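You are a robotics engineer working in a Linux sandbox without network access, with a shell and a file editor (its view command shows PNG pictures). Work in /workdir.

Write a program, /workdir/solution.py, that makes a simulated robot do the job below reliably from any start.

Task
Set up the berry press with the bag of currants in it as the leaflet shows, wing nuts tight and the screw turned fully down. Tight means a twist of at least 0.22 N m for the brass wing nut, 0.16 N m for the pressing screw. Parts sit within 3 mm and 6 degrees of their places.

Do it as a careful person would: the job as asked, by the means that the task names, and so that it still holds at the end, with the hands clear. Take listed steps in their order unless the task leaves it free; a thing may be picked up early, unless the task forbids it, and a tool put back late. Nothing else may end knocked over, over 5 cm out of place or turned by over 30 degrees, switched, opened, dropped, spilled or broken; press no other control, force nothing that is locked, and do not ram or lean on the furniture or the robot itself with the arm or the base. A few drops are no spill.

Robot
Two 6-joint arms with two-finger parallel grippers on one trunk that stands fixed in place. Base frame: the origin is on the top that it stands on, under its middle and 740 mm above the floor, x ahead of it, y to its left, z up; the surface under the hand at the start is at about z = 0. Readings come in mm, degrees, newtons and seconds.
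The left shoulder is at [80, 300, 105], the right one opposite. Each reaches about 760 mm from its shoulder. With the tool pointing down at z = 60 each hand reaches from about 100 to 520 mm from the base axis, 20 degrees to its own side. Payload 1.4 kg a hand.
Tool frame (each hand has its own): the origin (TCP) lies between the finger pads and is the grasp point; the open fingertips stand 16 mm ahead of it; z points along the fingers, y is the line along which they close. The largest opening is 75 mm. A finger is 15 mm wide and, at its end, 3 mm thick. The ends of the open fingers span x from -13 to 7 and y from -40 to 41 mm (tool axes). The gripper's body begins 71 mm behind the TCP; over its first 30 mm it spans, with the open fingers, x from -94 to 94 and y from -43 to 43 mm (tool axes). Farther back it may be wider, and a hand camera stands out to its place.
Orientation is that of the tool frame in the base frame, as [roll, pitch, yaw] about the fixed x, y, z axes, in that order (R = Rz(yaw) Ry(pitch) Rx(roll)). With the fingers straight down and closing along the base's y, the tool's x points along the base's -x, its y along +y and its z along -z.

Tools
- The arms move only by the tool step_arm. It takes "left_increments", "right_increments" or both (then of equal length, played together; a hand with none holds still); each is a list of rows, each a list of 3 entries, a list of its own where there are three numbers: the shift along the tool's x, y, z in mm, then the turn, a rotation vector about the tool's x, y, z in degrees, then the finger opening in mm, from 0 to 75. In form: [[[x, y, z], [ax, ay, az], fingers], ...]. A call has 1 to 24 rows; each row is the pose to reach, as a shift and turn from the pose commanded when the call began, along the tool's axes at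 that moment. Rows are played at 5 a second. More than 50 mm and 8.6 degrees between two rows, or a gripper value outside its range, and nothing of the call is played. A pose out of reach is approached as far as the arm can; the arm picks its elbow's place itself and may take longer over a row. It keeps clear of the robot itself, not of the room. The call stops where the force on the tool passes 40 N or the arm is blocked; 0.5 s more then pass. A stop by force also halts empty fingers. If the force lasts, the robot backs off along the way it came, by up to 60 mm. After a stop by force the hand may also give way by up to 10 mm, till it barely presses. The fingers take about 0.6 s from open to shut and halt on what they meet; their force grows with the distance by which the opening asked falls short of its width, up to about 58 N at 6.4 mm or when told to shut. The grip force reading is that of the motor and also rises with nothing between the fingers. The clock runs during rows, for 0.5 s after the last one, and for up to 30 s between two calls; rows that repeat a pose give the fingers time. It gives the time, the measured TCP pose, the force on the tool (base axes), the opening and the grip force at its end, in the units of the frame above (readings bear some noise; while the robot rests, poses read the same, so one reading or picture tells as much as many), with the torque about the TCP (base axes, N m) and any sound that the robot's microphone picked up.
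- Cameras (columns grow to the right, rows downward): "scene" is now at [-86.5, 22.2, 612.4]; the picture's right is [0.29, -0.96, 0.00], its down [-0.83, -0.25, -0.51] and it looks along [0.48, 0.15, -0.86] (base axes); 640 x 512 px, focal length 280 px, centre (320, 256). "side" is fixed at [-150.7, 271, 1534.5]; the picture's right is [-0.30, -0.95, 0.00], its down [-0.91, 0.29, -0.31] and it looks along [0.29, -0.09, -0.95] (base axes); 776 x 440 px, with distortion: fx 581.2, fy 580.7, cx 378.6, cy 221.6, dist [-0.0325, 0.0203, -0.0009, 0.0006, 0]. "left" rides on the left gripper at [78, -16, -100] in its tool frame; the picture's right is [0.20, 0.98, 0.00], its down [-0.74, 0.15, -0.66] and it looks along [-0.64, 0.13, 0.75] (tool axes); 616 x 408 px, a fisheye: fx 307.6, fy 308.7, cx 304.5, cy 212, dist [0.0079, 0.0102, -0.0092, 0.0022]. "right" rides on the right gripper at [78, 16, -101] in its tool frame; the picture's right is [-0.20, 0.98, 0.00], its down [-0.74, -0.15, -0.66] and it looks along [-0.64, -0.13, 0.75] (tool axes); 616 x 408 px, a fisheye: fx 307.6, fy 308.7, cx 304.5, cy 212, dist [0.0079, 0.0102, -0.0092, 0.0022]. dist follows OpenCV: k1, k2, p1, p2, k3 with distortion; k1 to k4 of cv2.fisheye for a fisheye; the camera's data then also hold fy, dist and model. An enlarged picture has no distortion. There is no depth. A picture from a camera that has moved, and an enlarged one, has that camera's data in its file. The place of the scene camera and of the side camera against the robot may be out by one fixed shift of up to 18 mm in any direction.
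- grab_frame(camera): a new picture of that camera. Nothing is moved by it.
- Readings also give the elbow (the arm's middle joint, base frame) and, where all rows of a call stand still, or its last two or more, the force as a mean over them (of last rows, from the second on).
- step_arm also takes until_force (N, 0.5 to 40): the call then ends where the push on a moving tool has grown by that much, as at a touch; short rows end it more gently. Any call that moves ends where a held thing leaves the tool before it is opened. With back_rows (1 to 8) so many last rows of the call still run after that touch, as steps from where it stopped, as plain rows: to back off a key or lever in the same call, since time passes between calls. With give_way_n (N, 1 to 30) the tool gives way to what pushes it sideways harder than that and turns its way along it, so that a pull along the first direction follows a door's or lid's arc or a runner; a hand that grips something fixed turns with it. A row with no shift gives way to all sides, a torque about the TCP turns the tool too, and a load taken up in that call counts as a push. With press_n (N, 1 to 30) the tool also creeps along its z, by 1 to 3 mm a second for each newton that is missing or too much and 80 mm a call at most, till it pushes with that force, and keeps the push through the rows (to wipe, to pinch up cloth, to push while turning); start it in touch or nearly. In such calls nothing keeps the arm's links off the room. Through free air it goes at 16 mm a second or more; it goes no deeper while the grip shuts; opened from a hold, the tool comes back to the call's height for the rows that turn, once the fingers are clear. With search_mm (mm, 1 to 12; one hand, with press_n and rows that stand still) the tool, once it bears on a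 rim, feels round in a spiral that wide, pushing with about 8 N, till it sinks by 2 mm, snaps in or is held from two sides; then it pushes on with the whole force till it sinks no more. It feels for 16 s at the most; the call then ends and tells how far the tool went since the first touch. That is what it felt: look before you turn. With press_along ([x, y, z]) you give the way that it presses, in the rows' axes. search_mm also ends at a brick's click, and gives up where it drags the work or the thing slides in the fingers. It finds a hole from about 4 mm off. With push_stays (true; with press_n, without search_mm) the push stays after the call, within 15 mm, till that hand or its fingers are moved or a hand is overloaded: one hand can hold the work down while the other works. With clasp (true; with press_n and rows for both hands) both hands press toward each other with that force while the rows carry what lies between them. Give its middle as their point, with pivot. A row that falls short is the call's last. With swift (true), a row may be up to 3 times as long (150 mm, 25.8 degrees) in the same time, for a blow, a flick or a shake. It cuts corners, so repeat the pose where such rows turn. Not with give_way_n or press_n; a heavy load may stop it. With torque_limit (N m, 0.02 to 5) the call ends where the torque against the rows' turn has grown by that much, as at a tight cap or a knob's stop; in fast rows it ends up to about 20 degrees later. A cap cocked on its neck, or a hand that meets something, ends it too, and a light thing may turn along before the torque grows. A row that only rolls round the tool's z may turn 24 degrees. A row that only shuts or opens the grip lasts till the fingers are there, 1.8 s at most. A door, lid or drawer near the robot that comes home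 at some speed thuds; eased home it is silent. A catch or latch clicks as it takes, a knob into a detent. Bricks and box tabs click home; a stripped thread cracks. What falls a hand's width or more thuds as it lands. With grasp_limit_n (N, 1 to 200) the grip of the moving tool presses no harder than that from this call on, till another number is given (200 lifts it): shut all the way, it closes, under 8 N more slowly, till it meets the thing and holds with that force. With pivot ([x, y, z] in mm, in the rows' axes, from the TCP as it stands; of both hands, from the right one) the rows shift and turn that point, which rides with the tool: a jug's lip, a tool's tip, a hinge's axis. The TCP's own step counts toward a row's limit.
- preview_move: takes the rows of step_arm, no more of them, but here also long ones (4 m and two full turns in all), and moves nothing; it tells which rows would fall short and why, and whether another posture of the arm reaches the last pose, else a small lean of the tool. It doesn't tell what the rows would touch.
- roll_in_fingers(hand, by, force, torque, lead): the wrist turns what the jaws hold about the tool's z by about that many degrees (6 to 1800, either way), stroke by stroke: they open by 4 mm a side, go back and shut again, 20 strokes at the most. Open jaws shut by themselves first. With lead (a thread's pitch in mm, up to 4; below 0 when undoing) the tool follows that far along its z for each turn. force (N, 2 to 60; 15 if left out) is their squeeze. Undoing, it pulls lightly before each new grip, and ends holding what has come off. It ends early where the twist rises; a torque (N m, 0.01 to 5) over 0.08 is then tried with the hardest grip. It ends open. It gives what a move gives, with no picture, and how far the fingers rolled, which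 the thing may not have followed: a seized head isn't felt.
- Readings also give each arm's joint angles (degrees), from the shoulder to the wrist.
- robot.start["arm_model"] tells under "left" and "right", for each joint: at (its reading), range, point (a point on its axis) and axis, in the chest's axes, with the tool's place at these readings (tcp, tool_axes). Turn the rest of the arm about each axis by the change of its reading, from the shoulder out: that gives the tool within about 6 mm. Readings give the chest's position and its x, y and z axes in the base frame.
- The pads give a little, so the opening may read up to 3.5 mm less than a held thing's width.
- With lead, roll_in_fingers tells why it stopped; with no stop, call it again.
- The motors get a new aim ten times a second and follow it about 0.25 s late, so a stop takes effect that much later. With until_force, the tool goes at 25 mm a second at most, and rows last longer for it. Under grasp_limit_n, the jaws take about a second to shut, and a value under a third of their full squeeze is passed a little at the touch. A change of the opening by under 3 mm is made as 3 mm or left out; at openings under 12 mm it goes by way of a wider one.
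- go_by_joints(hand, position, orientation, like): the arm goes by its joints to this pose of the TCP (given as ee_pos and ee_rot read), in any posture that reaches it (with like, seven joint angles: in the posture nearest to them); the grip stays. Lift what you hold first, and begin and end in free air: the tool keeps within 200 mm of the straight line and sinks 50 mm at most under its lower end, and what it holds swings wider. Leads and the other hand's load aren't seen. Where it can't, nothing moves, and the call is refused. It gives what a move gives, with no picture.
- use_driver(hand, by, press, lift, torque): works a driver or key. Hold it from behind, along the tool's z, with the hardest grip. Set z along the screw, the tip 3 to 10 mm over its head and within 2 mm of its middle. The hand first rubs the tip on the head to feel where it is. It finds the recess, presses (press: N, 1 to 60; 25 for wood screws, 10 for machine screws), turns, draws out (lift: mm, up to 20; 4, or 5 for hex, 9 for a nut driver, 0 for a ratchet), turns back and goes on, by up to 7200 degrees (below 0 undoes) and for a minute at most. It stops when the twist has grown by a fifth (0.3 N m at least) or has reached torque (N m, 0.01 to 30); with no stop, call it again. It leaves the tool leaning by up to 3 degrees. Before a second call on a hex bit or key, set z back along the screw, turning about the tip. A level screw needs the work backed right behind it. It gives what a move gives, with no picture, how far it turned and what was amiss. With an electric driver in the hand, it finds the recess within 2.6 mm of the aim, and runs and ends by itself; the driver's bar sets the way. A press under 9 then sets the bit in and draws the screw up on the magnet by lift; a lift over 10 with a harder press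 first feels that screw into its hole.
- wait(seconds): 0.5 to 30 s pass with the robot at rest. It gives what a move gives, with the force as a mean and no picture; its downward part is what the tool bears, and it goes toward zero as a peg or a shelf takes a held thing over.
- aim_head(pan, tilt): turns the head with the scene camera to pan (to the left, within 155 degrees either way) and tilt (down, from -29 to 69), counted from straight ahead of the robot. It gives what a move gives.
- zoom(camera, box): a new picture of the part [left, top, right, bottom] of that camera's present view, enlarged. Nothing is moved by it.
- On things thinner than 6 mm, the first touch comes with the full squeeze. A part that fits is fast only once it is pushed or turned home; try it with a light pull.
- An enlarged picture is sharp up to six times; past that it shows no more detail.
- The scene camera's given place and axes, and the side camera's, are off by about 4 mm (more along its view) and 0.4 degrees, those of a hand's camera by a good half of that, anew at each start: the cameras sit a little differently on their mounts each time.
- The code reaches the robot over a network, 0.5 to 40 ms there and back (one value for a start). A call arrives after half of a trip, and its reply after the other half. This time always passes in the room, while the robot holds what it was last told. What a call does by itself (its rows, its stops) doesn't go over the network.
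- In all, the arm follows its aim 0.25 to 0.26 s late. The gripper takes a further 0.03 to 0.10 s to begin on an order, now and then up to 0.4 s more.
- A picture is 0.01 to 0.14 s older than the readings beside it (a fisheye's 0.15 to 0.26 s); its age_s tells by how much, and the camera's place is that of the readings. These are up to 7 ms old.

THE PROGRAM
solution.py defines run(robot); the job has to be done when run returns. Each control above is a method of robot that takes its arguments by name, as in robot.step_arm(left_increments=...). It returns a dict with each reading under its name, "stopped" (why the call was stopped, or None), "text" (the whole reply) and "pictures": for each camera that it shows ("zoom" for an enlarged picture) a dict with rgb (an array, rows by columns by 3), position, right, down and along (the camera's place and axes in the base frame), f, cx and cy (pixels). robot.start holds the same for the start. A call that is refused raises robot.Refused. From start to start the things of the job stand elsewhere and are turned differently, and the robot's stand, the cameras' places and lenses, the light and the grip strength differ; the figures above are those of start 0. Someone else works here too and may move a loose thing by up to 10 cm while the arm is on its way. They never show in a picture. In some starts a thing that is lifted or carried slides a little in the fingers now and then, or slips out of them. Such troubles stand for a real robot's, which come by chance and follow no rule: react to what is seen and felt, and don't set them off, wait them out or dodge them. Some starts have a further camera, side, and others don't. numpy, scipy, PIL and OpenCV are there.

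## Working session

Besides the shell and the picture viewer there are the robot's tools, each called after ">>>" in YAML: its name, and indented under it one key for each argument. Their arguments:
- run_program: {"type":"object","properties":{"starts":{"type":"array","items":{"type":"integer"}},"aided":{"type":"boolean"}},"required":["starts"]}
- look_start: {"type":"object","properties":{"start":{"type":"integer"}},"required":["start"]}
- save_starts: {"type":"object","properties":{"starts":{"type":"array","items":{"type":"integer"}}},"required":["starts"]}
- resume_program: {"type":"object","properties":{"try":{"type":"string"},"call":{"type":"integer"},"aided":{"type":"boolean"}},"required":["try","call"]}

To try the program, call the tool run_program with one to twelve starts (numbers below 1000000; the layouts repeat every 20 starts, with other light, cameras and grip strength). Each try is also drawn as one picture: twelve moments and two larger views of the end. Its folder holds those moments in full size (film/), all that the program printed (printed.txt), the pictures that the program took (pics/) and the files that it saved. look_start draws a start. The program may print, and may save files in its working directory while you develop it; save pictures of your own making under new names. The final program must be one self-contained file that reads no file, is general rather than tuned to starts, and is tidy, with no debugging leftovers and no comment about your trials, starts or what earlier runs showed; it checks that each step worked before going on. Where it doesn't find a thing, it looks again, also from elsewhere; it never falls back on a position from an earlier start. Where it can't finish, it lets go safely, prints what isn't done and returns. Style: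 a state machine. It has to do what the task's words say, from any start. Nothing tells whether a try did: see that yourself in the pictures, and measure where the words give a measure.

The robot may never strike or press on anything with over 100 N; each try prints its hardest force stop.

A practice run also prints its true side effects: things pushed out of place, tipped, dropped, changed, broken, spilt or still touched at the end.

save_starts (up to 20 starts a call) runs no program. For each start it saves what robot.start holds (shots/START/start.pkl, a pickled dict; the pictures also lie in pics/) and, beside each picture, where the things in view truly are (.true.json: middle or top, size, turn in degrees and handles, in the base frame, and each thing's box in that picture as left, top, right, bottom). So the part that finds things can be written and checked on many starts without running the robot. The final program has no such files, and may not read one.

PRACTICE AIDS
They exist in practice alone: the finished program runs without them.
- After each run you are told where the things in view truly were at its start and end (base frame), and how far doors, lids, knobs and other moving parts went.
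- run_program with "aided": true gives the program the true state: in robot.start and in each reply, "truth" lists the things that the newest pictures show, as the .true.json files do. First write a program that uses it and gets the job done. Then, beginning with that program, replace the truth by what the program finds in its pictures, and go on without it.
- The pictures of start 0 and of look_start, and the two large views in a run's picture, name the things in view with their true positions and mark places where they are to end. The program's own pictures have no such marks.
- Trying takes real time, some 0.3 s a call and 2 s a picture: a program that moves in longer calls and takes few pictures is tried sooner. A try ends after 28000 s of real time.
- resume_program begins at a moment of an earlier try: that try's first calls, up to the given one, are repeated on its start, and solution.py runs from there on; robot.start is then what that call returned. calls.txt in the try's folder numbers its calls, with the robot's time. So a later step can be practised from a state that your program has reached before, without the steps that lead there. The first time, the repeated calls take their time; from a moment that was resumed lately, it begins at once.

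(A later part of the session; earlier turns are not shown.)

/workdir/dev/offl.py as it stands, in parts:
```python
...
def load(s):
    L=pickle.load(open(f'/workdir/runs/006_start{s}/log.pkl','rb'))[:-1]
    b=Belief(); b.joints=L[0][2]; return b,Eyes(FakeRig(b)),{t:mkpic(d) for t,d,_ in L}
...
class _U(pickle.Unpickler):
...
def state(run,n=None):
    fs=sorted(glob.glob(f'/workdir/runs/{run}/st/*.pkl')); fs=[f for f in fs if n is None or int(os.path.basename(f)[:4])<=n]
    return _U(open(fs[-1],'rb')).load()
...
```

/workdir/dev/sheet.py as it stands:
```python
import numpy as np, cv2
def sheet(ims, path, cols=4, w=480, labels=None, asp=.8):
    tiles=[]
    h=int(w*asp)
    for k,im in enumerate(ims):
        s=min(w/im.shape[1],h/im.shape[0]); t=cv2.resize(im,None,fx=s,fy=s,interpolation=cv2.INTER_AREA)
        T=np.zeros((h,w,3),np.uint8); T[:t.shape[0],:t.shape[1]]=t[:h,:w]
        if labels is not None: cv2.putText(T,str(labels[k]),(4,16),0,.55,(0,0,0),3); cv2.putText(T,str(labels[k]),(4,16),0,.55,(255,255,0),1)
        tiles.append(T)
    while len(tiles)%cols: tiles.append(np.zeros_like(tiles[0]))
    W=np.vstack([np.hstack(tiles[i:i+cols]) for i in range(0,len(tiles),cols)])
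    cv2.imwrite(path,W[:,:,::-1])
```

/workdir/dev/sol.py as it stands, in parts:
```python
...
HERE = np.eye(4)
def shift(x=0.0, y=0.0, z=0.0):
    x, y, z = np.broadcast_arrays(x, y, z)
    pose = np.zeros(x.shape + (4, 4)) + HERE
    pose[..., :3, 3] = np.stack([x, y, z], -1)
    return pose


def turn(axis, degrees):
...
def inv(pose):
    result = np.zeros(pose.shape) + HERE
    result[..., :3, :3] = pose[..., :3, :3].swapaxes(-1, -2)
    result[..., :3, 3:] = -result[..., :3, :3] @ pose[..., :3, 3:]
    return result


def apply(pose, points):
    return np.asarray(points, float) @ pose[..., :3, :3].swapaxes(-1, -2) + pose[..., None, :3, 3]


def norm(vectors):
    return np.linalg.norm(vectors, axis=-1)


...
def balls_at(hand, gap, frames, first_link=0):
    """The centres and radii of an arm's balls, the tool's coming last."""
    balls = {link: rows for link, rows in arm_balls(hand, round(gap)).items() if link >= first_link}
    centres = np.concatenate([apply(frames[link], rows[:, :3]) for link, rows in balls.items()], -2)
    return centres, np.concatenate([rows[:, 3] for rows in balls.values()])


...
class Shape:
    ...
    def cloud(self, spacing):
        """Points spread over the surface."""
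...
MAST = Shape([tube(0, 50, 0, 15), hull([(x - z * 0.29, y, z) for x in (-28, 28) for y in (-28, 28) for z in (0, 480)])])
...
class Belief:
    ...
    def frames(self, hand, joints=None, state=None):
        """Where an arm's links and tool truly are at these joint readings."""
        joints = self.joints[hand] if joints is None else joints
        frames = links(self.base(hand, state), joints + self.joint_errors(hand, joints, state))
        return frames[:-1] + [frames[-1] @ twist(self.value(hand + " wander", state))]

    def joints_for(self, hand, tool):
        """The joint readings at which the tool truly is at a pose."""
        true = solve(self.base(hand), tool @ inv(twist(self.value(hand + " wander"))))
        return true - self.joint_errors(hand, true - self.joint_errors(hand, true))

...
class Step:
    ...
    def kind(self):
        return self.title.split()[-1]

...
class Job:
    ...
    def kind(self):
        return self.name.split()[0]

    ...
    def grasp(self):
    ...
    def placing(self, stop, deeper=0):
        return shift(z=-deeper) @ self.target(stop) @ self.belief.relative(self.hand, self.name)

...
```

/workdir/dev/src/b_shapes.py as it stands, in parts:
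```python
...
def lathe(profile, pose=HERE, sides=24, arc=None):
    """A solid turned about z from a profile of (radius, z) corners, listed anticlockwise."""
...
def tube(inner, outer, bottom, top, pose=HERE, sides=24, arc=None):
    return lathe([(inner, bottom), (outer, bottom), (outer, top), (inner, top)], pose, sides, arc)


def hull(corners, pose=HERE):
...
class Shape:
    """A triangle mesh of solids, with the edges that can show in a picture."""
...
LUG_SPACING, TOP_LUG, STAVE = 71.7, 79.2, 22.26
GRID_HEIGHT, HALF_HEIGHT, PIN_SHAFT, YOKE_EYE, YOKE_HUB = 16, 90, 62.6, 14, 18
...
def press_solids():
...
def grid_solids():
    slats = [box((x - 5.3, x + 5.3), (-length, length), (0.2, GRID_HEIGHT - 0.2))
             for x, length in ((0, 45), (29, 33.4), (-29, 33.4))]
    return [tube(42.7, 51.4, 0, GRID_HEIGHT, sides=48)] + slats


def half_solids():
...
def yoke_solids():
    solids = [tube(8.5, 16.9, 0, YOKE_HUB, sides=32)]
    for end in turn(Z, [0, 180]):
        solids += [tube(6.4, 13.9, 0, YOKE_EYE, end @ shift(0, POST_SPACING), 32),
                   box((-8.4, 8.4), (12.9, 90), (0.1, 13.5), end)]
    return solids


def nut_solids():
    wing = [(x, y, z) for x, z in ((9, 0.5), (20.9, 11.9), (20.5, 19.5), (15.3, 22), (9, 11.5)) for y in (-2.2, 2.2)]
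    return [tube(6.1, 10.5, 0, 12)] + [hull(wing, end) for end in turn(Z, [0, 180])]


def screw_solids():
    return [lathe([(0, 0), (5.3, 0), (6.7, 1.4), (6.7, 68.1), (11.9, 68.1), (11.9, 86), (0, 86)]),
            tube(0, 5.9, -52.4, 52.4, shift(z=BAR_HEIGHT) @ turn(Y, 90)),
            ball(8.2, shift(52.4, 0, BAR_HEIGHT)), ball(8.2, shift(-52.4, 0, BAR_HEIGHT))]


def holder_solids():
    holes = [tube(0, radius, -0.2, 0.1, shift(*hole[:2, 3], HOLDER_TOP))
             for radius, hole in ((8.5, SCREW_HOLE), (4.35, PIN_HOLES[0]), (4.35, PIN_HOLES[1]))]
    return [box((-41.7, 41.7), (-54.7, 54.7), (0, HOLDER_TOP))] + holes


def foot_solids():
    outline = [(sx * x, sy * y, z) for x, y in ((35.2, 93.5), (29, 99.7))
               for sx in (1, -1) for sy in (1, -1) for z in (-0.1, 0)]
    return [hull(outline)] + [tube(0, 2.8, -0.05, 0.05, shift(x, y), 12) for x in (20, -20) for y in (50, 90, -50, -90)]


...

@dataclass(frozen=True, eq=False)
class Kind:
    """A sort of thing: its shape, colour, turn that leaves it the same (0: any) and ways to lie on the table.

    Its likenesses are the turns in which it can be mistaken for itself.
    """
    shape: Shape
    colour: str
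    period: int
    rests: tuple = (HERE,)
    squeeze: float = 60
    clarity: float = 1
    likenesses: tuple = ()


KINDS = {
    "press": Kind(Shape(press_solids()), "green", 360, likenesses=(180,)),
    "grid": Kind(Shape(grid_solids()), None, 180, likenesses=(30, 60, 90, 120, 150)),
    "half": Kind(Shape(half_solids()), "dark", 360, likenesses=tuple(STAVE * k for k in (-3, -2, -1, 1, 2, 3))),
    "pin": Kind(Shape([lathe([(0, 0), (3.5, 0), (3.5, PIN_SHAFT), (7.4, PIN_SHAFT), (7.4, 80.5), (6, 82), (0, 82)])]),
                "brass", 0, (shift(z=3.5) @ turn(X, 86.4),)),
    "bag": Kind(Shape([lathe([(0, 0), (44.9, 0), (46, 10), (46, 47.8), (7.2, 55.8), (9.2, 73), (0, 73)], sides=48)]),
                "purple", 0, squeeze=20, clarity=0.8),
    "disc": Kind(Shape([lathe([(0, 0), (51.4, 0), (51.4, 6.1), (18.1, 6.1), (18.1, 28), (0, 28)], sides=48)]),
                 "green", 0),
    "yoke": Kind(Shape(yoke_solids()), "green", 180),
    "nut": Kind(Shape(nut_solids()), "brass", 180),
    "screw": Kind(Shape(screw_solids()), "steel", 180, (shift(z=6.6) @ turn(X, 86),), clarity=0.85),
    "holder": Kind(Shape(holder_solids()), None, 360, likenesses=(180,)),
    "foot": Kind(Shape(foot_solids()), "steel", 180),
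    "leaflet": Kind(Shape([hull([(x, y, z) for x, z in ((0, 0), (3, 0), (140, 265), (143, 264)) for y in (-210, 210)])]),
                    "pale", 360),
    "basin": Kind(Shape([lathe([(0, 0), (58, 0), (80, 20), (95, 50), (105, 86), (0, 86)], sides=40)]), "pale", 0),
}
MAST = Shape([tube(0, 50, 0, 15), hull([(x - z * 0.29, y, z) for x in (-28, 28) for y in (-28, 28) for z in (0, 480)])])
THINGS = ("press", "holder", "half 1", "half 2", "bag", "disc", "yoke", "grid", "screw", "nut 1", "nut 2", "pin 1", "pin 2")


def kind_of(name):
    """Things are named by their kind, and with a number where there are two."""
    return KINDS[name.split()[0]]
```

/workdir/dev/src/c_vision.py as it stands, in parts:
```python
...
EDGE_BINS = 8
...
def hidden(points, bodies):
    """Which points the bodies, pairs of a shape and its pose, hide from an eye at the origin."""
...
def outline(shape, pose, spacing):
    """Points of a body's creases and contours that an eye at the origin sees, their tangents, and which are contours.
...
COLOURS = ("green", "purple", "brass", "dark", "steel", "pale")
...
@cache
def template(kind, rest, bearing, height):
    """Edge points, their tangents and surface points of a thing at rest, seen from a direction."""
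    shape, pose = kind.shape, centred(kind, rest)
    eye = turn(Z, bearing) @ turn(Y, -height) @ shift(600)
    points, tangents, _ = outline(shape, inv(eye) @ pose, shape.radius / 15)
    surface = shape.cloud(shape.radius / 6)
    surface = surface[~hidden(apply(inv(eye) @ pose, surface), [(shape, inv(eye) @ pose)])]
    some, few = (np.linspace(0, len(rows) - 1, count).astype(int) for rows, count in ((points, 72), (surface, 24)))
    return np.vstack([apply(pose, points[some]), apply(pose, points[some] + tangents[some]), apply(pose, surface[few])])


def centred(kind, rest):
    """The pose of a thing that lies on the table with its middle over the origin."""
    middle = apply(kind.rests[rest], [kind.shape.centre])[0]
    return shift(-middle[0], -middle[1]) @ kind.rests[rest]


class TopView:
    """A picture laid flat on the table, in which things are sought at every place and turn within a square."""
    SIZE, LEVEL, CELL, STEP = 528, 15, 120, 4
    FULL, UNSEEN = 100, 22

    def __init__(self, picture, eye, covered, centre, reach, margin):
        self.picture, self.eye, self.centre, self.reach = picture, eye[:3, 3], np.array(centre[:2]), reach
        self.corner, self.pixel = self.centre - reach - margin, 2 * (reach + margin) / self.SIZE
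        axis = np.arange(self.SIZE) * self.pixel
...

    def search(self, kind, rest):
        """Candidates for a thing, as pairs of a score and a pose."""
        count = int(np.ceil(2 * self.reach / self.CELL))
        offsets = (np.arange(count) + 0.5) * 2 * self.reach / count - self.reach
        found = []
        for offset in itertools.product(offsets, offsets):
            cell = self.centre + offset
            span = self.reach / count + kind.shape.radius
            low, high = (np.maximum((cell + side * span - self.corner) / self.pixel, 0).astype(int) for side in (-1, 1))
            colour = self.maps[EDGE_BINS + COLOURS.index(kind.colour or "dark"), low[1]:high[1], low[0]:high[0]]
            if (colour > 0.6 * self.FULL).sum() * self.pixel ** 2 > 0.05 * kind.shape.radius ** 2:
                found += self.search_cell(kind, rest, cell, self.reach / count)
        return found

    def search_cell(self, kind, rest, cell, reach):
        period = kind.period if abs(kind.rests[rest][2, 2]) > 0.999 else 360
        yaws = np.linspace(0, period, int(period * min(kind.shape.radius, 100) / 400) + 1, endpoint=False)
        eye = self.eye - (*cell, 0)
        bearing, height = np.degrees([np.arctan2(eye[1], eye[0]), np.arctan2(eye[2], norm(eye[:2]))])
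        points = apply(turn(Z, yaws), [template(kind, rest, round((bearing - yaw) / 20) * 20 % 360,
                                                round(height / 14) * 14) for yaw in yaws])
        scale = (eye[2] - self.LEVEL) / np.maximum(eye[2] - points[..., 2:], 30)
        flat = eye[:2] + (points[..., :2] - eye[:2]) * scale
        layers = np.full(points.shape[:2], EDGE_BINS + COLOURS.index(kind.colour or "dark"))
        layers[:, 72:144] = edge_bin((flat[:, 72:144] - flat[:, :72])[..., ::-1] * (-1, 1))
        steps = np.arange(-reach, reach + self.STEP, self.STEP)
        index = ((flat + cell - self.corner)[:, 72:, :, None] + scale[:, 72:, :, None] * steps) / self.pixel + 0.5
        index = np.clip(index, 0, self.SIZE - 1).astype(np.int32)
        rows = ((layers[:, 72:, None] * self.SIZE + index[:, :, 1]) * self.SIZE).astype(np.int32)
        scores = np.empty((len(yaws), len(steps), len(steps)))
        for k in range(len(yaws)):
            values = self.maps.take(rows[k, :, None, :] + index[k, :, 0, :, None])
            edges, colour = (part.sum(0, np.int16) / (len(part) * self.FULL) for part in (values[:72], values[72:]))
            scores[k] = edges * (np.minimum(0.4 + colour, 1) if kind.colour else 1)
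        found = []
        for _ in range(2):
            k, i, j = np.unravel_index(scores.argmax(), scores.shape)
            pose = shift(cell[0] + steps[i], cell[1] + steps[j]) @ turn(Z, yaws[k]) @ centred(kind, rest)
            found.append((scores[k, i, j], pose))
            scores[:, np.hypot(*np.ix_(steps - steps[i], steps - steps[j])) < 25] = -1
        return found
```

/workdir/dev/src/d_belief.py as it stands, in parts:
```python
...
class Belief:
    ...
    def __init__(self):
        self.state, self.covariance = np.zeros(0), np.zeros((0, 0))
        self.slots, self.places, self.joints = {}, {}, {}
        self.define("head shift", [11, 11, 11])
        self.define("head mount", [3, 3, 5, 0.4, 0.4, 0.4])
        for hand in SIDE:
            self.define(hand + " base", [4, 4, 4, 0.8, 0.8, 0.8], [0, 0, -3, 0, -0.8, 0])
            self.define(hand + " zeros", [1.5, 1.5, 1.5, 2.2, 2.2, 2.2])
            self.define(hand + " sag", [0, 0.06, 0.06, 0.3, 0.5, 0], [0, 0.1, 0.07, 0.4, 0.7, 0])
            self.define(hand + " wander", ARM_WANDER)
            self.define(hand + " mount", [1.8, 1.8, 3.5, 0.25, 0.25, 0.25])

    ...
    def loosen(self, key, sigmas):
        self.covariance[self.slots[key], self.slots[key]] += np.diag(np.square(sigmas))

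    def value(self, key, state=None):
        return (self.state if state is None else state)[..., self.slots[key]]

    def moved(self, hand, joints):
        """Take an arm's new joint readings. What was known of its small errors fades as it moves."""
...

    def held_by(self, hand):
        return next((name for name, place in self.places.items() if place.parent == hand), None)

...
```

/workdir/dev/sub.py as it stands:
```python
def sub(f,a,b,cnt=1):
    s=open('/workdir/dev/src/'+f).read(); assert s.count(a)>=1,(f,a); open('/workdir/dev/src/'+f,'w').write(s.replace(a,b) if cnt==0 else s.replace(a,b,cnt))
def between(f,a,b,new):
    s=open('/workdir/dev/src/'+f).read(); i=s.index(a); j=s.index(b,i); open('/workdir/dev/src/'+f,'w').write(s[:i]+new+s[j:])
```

```bash
cd /workdir/dev && grep "^\[825 " ../runs/034_start43/log.txt | cut -c1-500; grep -h "out of reach" ../runs/034*/log.txt | wc -l; grep -c "out of reach" ../runs/034*/log.txt; python3 - <<'E'
from offl import *
j=state('034_start43',837); print(j.belief.joints, j.move.hand,j.move.grasp.lean); print(j.belief.joints_for('right',j.placing(j.way[1])), j.move.seat[:3,3])
E
W=170 ./lg 034_start37 140 168 "see . (press|grid)" | cut -c1-150
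```

```text
[825 1157]   > step_arm r 7r 2.2 -2.5 33.3 | -7.3 4.6 -0.8 g0  @ 91.1 -43.8 56.4 F 0.2 0.3 -1.8 M 0.03 0.07 0.00 gap 11.3 56.4  right hand out of reach, approached as far as the arm can: row 1 (row 1: the arm would meet the robot's body; short by 6.0 mm and 1.0 degrees)
32
../runs/034_start36/log.txt:0
../runs/034_start37/log.txt:0
../runs/034_start38/log.txt:0
../runs/034_start39/log.txt:0
../runs/034_start40/log.txt:0
../runs/034_start41/log.txt:0
../runs/034_start42/log.txt:0
../runs/034_start43/log.txt:32
{'left': array([124.16,  20.19,  74.4 ,  45.41,   0.52,   0.26]), 'right': array([ 91.27,  -4.16, 124.2 ,  51.73,   0.38,  59.43])} right 0
[ 90.91   7.63 120.27  52.55   0.04  60.57] [  98.55 -137.15    6.6 ]
[140 192] see l half 2 OK q0.66 n789 inn -0.9 0.0 0.6 0.1 0.4 -0.8 | press 0.4 0.6 35.9 0.0 -0.1 89.8
[140 192] see l half 1 OK q0.66 n711 inn 0.3 -0.1 0.4 0.1 -0.1 0.1 | press 1.4 -19.9 64.5 -0.2 0.3 -89.8
[141 194] >l 6r 12.0 0.3 23.1 | 0.2 -0.2 0.5 g0 @ 317.0 139.6 133.5 F 3.5 -1.5 -0.2 M -0.01 0.03 -0.02 gap 6.2 59.7 
[142 194] see l half 2 OK q0.64 n873 inn -0.4 0.2 0.4 0.1 0.3 -0.2 | press 0.3 0.3 36.1 -0.0 -0.1 89.7
[142 194] see l half 1 OK q0.63 n705 inn -0.1 0.0 0.1 -0.1 0.0 0.0 | press -0.3 -19.2 38.5 -0.1 0.2 -89.8
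[143 195] >l 2r 1.8 1.5 1.6 | 0.1 -0.2 0.3 g0 @ 316.5 140.5 131.5 F 3.1 -3.0 -0.3 M 0.04 0.09 0.04 gap 6.2 60.0 
[144 195] see l half 2 OK q0.64 n888 inn -0.1 0.2 0.1 0.1 0.2 -0.0 | press 0.2 0.2 36.2 0.0 -0.0 89.7
[144 195] see l half 1 OK q0.61 n712 inn -0.1 0.1 -0.5 -0.1 -0.0 -0.1 | press -0.1 -18.7 36.5 0.0 -0.0 -90.0
[145 197] >l 5r 9.2 15.5 -4.0 | 0.1 0.0 0.1 g0 @ 317.5 158.8 131.6 F 2.1 -2.0 -0.4 M 0.00 0.09 0.07 gap 6.2 59.9 
[146 197] see l half 2 OK q0.62 n819 inn 1.3 0.0 -0.5 -0.1 -0.2 -0.8 | press -0.1 1.1 36.1 0.0 -0.0 89.0
[146 197] see l half 1 OK q0.64 n602 inn 0.9 0.7 -0.8 0.3 -0.1 -0.6 | press 2.4 -1.2 36.5 0.1 -0.7 -90.3
[147 198] >l 2r 2.2 0.5 -1.1 | 0.1 0.5 0.5 g0 @ 316.8 159.9 131.8 F -0.5 -1.6 -1.2 M -0.05 0.06 0.02 gap 6.2 60.0 
[148 198] see l half 2 OK q0.62 n824 inn 0.6 -0.1 -0.2 0.0 -0.1 -0.1 | press -0.2 1.4 36.0 0.0 -0.1 89.0
[148 198] see l half 1 OK q0.63 n599 inn 0.1 0.2 0.1 -0.0 0.1 -0.2 | press 2.2 -0.2 36.8 0.2 -0.4 -91.1
[149 200] >l 2r 1.3 0.3 -0.5 | 0.0 0.2 -0.1 g0 @ 316.7 160.5 131.1 F 2.7 -3.3 -1.2 M 0.00 0.05 0.01 gap 6.2 59.9 
[150 200] see l half 2 OK q0.60 n828 inn 0.3 0.2 -0.3 -0.0 -0.0 0.2 | press -0.3 1.6 36.0 0.0 -0.1 89.1
[150 200] see l half 1 OK q0.64 n592 inn 0.0 -0.4 0.2 0.0 0.0 -0.0 | press 1.9 0.4 36.2 0.1 -0.4 -91.3
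[151 201] >l 2r 0.8 -0.1 -0.6 | -0.1 0.2 -0.3 g0 @ 315.7 160.4 131.6 F 0.2 0.3 -3.4 M -0.08 0.02 -0.01 gap 6.2 60.1 
[152 201] see l half 2 OK q0.61 n817 inn 0.2 -0.0 -0.2 -0.1 -0.1 0.2 | press -0.3 1.8 35.9 0.0 -0.1 89.2
[152 201] see l half 1 OK q0.65 n579 inn -0.0 0.1 -0.3 0.0 0.0 -0.0 | press 0.8 0.8 36.4 0.1 -0.2 -91.3
[153 202] >l 2r 0.1 0.1 -0.2 | -0.1 0.1 -0.4 g0 @ 315.2 159.9 131.7 F -0.4 -0.2 -4.3 M -0.08 0.00 -0.06 gap 6.2 59.5 
[154 202] see l half 2 OK q0.61 n823 inn -0.0 0.2 0.0 -0.0 0.0 0.2 | press -0.3 1.9 35.9 0.0 -0.1 89.4
[154 202] see l half 1 OK q0.63 n582 inn 0.1 -0.2 0.3 -0.0 0.0 0.0 | press 0.5 0.9 36.3 0.1 -0.2 -91.2
[155 204] >l 2r 0.0 -0.0 -0.1 | -0.2 0.1 -0.4 g0 @ 315.4 160.3 131.9 F 1.1 0.2 -3.1 M -0.09 0.01 -0.10 gap 6.2 60.1 
[156 204] see l half 2 OK q0.62 n826 inn 0.6 0.1 -0.2 -0.0 0.0 0.3 | press -0.3 2.3 35.9 0.0 -0.1 89.7
[156 204] see l half 1 OK q0.64 n588 inn -0.3 0.0 -0.2 -0.0 0.0 -0.0 | press 0.1 1.1 36.5 0.0 -0.2 -90.9
[157 205] >l 2r 0.0 0.6 0.1 | -0.2 0.1 -0.4 g0 @ 315.9 160.3 132.9 F -2.0 1.2 -4.6 M -0.16 -0.03 -0.09 gap 6.2 59.7 
[158 205] see l half 2 OK q0.62 n821 inn 0.6 -0.2 0.5 0.4 0.6 0.7 | press 0.1 2.7 36.0 0.0 0.0 90.3
[158 205] see l half 1 OK q0.63 n603 inn 0.4 0.4 0.1 0.0 -0.1 0.0 | press 0.6 1.6 37.4 0.2 -0.2 -90.5
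[159 206] >l 2r -0.1 0.7 0.4 | -0.1 0.2 -0.7 g0 @ 316.9 161.3 133.0 F 0.7 -0.5 -1.6 M -0.10 -0.05 -0.07 gap 6.2 60.0 
[160 206] see l half 2 OK q0.62 n831 inn 0.6 0.1 0.2 0.4 0.5 0.5 | press 0.2 3.0 36.0 -0.0 0.1 90.7
[160 206] see l half 1 OK q0.65 n585 inn 0.0 -0.2 -0.3 -0.1 0.1 -0.0 | press 0.8 1.8 37.2 -0.0 -0.1 -90.1
[161 207] >l 2r 0.1 0.8 0.3 | -0.3 0.0 -0.6 g0 @ 317.9 161.5 132.9 F -1.5 -0.1 -3.8 M -0.09 -0.01 -0.09 gap 6.2 60.0 
[162 207] see l half 2 OK q0.63 n828 inn 0.3 0.2 0.3 0.4 0.5 0.8 | press 0.4 3.1 36.1 -0.0 0.1 91.3
[162 207] see l half 1 OK q0.65 n603 inn 0.2 -0.1 0.3 -0.0 -0.0 -0.1 | press 0.6 2.0 37.1 -0.2 -0.0 -89.3
[163 209] >l 2r 0.0 0.6 0.4 | -0.4 -0.0 -0.6 g0 @ 318.2 161.4 133.0 F 0.0 0.2 -1.7 M -0.14 0.01 -0.10 gap 6.2 60.2 
[164 209] see l half 2 OK q0.61 n832 inn 0.1 0.2 0.3 0.3 0.4 0.6 | press 0.5 3.2 36.1 -0.0 0.2 91.8
[164 209] see l half 1 OK q0.65 n595 inn 0.2 0.0 -0.0 -0.0 0.0 0.0 | press 0.7 2.0 37.2 -0.2 -0.1 -88.9
[164 209] == release | right half half 1 wall 301
[165 210] >l 1r 0.0 0.0 0.0 g22 @ 318.9 163.0 133.3 F 1.1 -0.7 0.1 M -0.04 0.00 -0.03 gap 22.2 0.0 
[166 211] >l 5r -8.0 1.4 -39.7 | -0.6 -0.0 -0.2 g22 @ 312.5 169.2 171.5 F 0.0 0.8 -1.6 M -0.03 -0.03 -0.03 gap 22.2 0.0 
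[166 211] == check | right half half 1 wall 303
[167 211] see l half 2 OK q0.65 n763 inn -0.4 0.6 -0.4 -0.2 -0.4 0.2 | press 0.1 3.0 36.1 0.0 0.1 91.9
[167 211] see l half 1 OK q0.68 n718 inn 3.6 -1.6 -0.9 0.1 -0.4 -1.7 | press 0.9 1.2 35.2 -0.2 -0.4 -90.0
[167 211] == plan | front pin half 1 wall 305
[167 211] == approach | left half half 2 left lean 16 w6.4 cost 1.1 final True wall 305
[168 213] >l 5r -6.4 104.8 5.5 | 1.2 7.7 0.6 g22 @ 370.7 257.6 171.6 F -2.1 0.5 -2.1 M 0.05 -0.02 0.06 gap 22.2 0.0 
```

```bash
cd /workdir/dev && python3 - <<'E'
from offl import *
j=state('034_start43',837); b=j.belief
c,r=balls_at('right',11,b.frames('right'))
d=cKDTree(MAST.cloud(4)).query(c)[0]-r
for i in np.argsort(d)[:6]: print(i,c[i],r[i],d[i], norm(c[i,:2])-r[i])
# nearest approach to the mast in all runs, without complaint
import re
out=[]
for f in glob.glob('/workdir/runs/03[04]*/st/*_carry.pkl')+glob.glob('/workdir/runs/027*/st/*_carry.pkl'):
    from offl import _U
    try: j=_U(open(f,'rb')).load()
    except Exception: continue
    c,r=balls_at(j.hand,20,j.belief.frames(j.hand)); c,r=c[r>9],r[r>9]
    d=cKDTree(MAST.cloud(4)).query(c)[0]-r; i=d.argmin()
    out.append((round(d[i]),c[i].round(),r[i],f.split('/')[3],j.name))
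for o in sorted(out,key=lambda o:o[0])[:10]: print(o)
E
```

```text
36 [ 29.76 -41.41 131.69] 15.0 25.970642917812512 35.99396526482403
37 [ 20.7  -56.92 130.47] 15.0 26.644925095298234 45.56428634996076
35 [ 38.82 -25.9  132.9 ] 15.0 32.47605352463027 31.666770673907784
84 [ 44.72 -50.91 119.18] 14.0 40.815062914416465 53.75545377120176
34 [ 47.88 -10.39 134.12] 15.0 41.451866563037356 33.992262207241495
80 [ 54.57 -53.08 103.11] 12.0 48.12103573796782 64.12913953979746
(26, array([ 26., -47., 137.]), np.float64(15.0), '034_start43', 'screw')
(26, array([ 30., -41., 132.]), np.float64(15.0), '034_start43', 'screw')
(53, array([ 60.,  45., 125.]), np.float64(15.0), '030_start35', 'grid')
(53, array([  -6., -100.,   96.]), np.float64(19.0), '030_start31', 'screw')
(78, array([ 98., -34., 106.]), np.float64(19.0), '030_start34', 'nut 1')
(83, array([102.,  29., 109.]), np.float64(19.0), '034_start39', 'disc')
(87, array([ 90., -71., 118.]), np.float64(15.0), '034_start43', 'screw')
(87, array([ 52.,  91., 200.]), np.float64(15.0), '030_start29', 'half 2')
(88, array([128.,  -4.,  73.]), np.float64(9.5), '034_start38', 'nut 2')
(90, array([103., -62., 112.]), np.float64(19.0), '034_start37', 'screw')
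```

```bash
cd /workdir/dev && cp -r src src_bak4 && export OMP_NUM_THREADS=1 && python3 - <<'E'
from sub import *
# ---------------- shapes
f='b_shapes.py'
between(f,'@dataclass(frozen=True, eq=False)\nclass Kind','MAST = ','''@dataclass(frozen=True, eq=False)
class Kind:
    """A sort of thing: its shape, its colour and the turn that leaves it the same (0: any).

    Its rests are the turns in which it can lie on the table, from the usual one to the most upset.
    Its likenesses are the turns about its axis in which it can be mistaken for itself.
    """
    shape: Shape
    colour: str
    period: int
    rests: tuple = (HERE,)
    squeeze: float = 60
    clarity: float = 1
    likenesses: tuple = ()

    def lying(self, rotation, level=0):
        """The pose in which it lies on a level, turned so, with its middle over the origin."""
        x, y, _ = apply(rotation, [self.shape.centre])[0]
        return shift(-x, -y, level + self.shape.corners[:, 2].min() - apply(rotation, self.shape.corners)[:, 2].min()) @ rotation

    @cached_property
    def attitudes(self):
        """Turns that bring each side of it up, for when it leans on something."""
        step = np.clip(1100 / self.shape.radius, 12, 22)
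        return [turn(X, tilt) @ turn(Z, spin) for tilt in np.linspace(0, 180, int(180 / step) + 1) for spin in
                np.linspace(0, self.period, int(self.period * np.sin(np.radians(tilt)) / step) + 1, endpoint=False)]


NUT_ROLLS = (0, -20, 20)
KINDS = {
    "press": Kind(Shape(press_solids()), "green", 360, likenesses=(180,)),
    "grid": Kind(Shape(grid_solids()), None, 180, likenesses=(30, 60, 90, 120, 150)),
    "half": Kind(Shape(half_solids()), "dark", 360, (HERE, turn(Y, 90), turn(Y, -90), turn(X, 180)),
                 likenesses=tuple(STAVE * k for k in (-3, -2, -1, 1, 2, 3))),
    "pin": Kind(Shape([lathe([(0, 0), (3.5, 0), (3.5, PIN_SHAFT), (7.4, PIN_SHAFT), (7.4, 80.5), (6, 82), (0, 82)])]),
                "brass", 0, (turn(X, 86.4),)),
    "bag": Kind(Shape([lathe([(0, 0), (44.9, 0), (46, 10), (46, 47.8), (7.2, 55.8), (9.2, 73), (0, 73)], sides=48)]),
                "purple", 0, (HERE, turn(X, 90)), squeeze=20, clarity=0.8),
    "disc": Kind(Shape([lathe([(0, 0), (51.4, 0), (51.4, 6.1), (18.1, 6.1), (18.1, 28), (0, 28)], sides=48)]),
                 "green", 0),
    "yoke": Kind(Shape(yoke_solids()), "green", 180),
    "nut": Kind(Shape(nut_solids()), "brass", 180, (HERE, *turn(X, 90) @ turn(Z, NUT_ROLLS), turn(X, 130), turn(X, 180))),
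    "screw": Kind(Shape(screw_solids()), "steel", 180, (turn(X, 85.6),), clarity=0.85),
    "holder": Kind(Shape(holder_solids()), None, 360, likenesses=(180,)),
    "foot": Kind(Shape(foot_solids()), "steel", 180),
    "leaflet": Kind(Shape([hull([(x, y, z) for x, z in ((0, 0), (3, 0), (140, 265), (143, 264)) for y in (-210, 210)])]),
                    "pale", 360),
    "basin": Kind(Shape([lathe([(0, 0), (58, 0), (80, 20), (95, 50), (105, 86), (0, 86)], sides=40)]), "pale", 0),
}
''')
sub(f,'THINGS = ','TRUNK = Shape([tube(0, 45, 60, 350)])\nTHINGS = ')
# ---------------- vision
f='c_vision.py'
between(f,'@cache\ndef template','class TopView','''@cache
def template(shape, bearing, height):
    """Edge points, points along their tangents and surface points of a body, seen from a direction in its own axes."""
    pose = inv(shift(*shape.centre) @ turn(Z, bearing) @ turn(Y, -height) @ shift(600))
    points, tangents, _ = outline(shape, pose, shape.radius / 15)
    surface = shape.cloud(shape.radius / 6)
    surface = surface[~hidden(apply(pose, surface), [(shape, pose)])]
    some, few = (np.linspace(0, len(rows) - 1, count).astype(int) for rows, count in ((points, 72), (surface, 24)))
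    return np.vstack([points[some], points[some] + tangents[some], surface[few]])


''')
between(f,'    def search(self, kind, rest):','        scale = (eye[2]','''    def seen_at(self, point, height):
        """The place at a height that lies in line with a point, from the eye."""
        return (self.eye + (point - self.eye) * (self.eye[2] - height) / (self.eye[2] - point[2]))[:2]

    def search(self, kind, lie):
        """Candidates for a thing that lies so, as pairs of a score and a pose."""
        count = int(np.ceil(2 * self.reach / self.CELL))
        offsets = (np.arange(count) + 0.5) * 2 * self.reach / count - self.reach
        found = []
        for offset in itertools.product(offsets, offsets):
            cell = self.centre + offset
            span = self.reach / count + kind.shape.radius
            low, high = (np.maximum((cell + side * span - self.corner) / self.pixel, 0).astype(int) for side in (-1, 1))
            colour = self.maps[EDGE_BINS + COLOURS.index(kind.colour or "dark"), low[1]:high[1], low[0]:high[0]]
            if (colour > 0.6 * self.FULL).sum() * self.pixel ** 2 > 0.05 * kind.shape.radius ** 2:
                found += self.search_cell(kind, lie, np.r_[cell, kind.shape.centre[2]], self.reach / count)
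        return found

    def search_cell(self, kind, lie, point, reach):
        """The two best candidates whose middles show near a point."""
        middle = apply(lie, [kind.shape.centre])[0]
        cell = self.seen_at(point, middle[2])
        period = kind.period if abs(lie[2, 2]) > 0.999 else 360
        poses = turn(Z, np.linspace(0, period, int(period * min(kind.shape.radius, 100) / 400) + 1, endpoint=False)) @ lie
        eye = self.eye - (*cell, 0)
        x, y, z = ((eye - middle) @ poses[:, :3, :3]).T
        points = apply(poses, [template(kind.shape, round(bearing / 20) * 20 % 360, round(height / 14) * 14) for
                               bearing, height in np.degrees([np.arctan2(y, x), np.arctan2(z, np.hypot(x, y))]).T])
''')
sub(f,'''        scores = np.empty((len(yaws), len(steps), len(steps)))
        for k in range(len(yaws)):''','''        scores = np.empty((len(poses), len(steps), len(steps)))
        for k in range(len(poses)):''')
sub(f,'''            pose = shift(cell[0] + steps[i], cell[1] + steps[j]) @ turn(Z, yaws[k]) @ centred(kind, rest)
            found.append((scores[k, i, j], pose))''','''            found.append((scores[k, i, j], shift(cell[0] + steps[i], cell[1] + steps[j]) @ poses[k]))''')
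# ---------------- belief
f='d_belief.py'
sub(f,'self.slots, self.places, self.joints = {}, {}, {}','self.slots, self.places, self.joints, self.last_seen = {}, {}, {}, {}')
sub(f,'''        self.covariance[self.slots[key], self.slots[key]] += np.diag(np.square(sigmas))
''','''        self.covariance[self.slots[key], self.slots[key]] += np.diag(np.square(sigmas))

    def loosen_along(self, name, way):
        step = np.r_[way, 0, 0, 0]
        self.covariance[self.slots[name], self.slots[name]] += np.outer(step, step)
''')
sub(f,'''    def held_by(self, hand):''','''    def forget(self, name):
        """Drop a thing and what stands in it, noting where it was."""
        self.last_seen[name] = self.middle(name)
        self.places = {other: place for other, place in self.places.items() if name not in (other, place.parent)}

    def held_by(self, hand):''')
E
grep -n "centred\|on_top\|rests" src/*.py | cut -c1-170
```

```text
src/b_shapes.py:165:    Its rests are the turns in which it can lie on the table, from the usual one to the most upset.
src/b_shapes.py:171:    rests: tuple = (HERE,)
src/e_planner.py:245:        rests = free_spots(belief, name)
src/e_planner.py:246:        stops = np.array([raised(rest @ turns, [25, 0]) for rest in rests])
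src/e_planner.py:247:        rough = {hand: stances(belief, hand, stops.reshape(-1, 2, 4, 4), grasps).reshape(len(rests), len(turns), -1).min(1)
src/e_planner.py:262:    rests = (free_spots(belief, name)[:, None] @ symmetries(kind_of(name))).reshape(-1, 4, 4)
src/e_planner.py:263:    costs = stances(belief, hand, raised(rests, [25, 0]), [grasp], Room(belief, hand))[:, 0]
src/e_planner.py:264:    return Move(hand, grasp, HERE, rests[costs.argmin()], 25, costs.min(), False) if np.isfinite(costs.min()) else None
src/e_planner.py:275:    yaws = turn(Z, np.arange(0, 360 if tilt_of(kind.rests[0]) else kind.period or 1, 30))
src/e_planner.py:276:    return (shift(*spots.T)[:, None] @ yaws @ centred(kind, 0)).reshape(-1, 4, 4)
src/f_rig.py:96:        """In free air, where the tool rests shows where its command aims, but for the scatter of friction."""
src/g_eyes.py:20:def on_top(name, spread, turned):
src/g_eyes.py:93:        self.belief.loosen(name, on_top(name, 1.5, 6))
src/g_eyes.py:120:                      for rest in range(len(kind.rests)) for score, pose in view.search(kind, rest) if score > 0.3]
src/g_eyes.py:127:            self.belief.put(name, "table", pose, on_top(name, 5, 5))
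src/g_eyes.py:135:        self.belief.put(name, "table", pose, on_top(name, 5, 5))
src/g_eyes.py:137:        self.belief.loosen(name, on_top(name, 40, 20))
src/g_eyes.py:140:        self.belief.loosen(name, on_top(name, HEAD_PLAY, 1) * (picture.camera == "scene"))
src/g_eyes.py:180:        if not self.measure(picture, "holder", on_top("holder", 1, 1)):
src/i_job.py:204:            seen = self.eyes.measure(picture, parent, on_top(parent, doubt, doubt) * (parent == "holder"))
src/i_job.py:206:        return self.eyes.measure(picture, self.name, on_top(self.name, doubt, doubt))
src/i_job.py:247:        return self.eyes.follow(picture, name, on_top(name, 0.3, 0.2), on_top(name, 1, 1) * (4 if "half" in name else 1))
src/i_job.py:564:            if not self.eyes.glance(self.name, on_top(self.name, 3, 10)):
```

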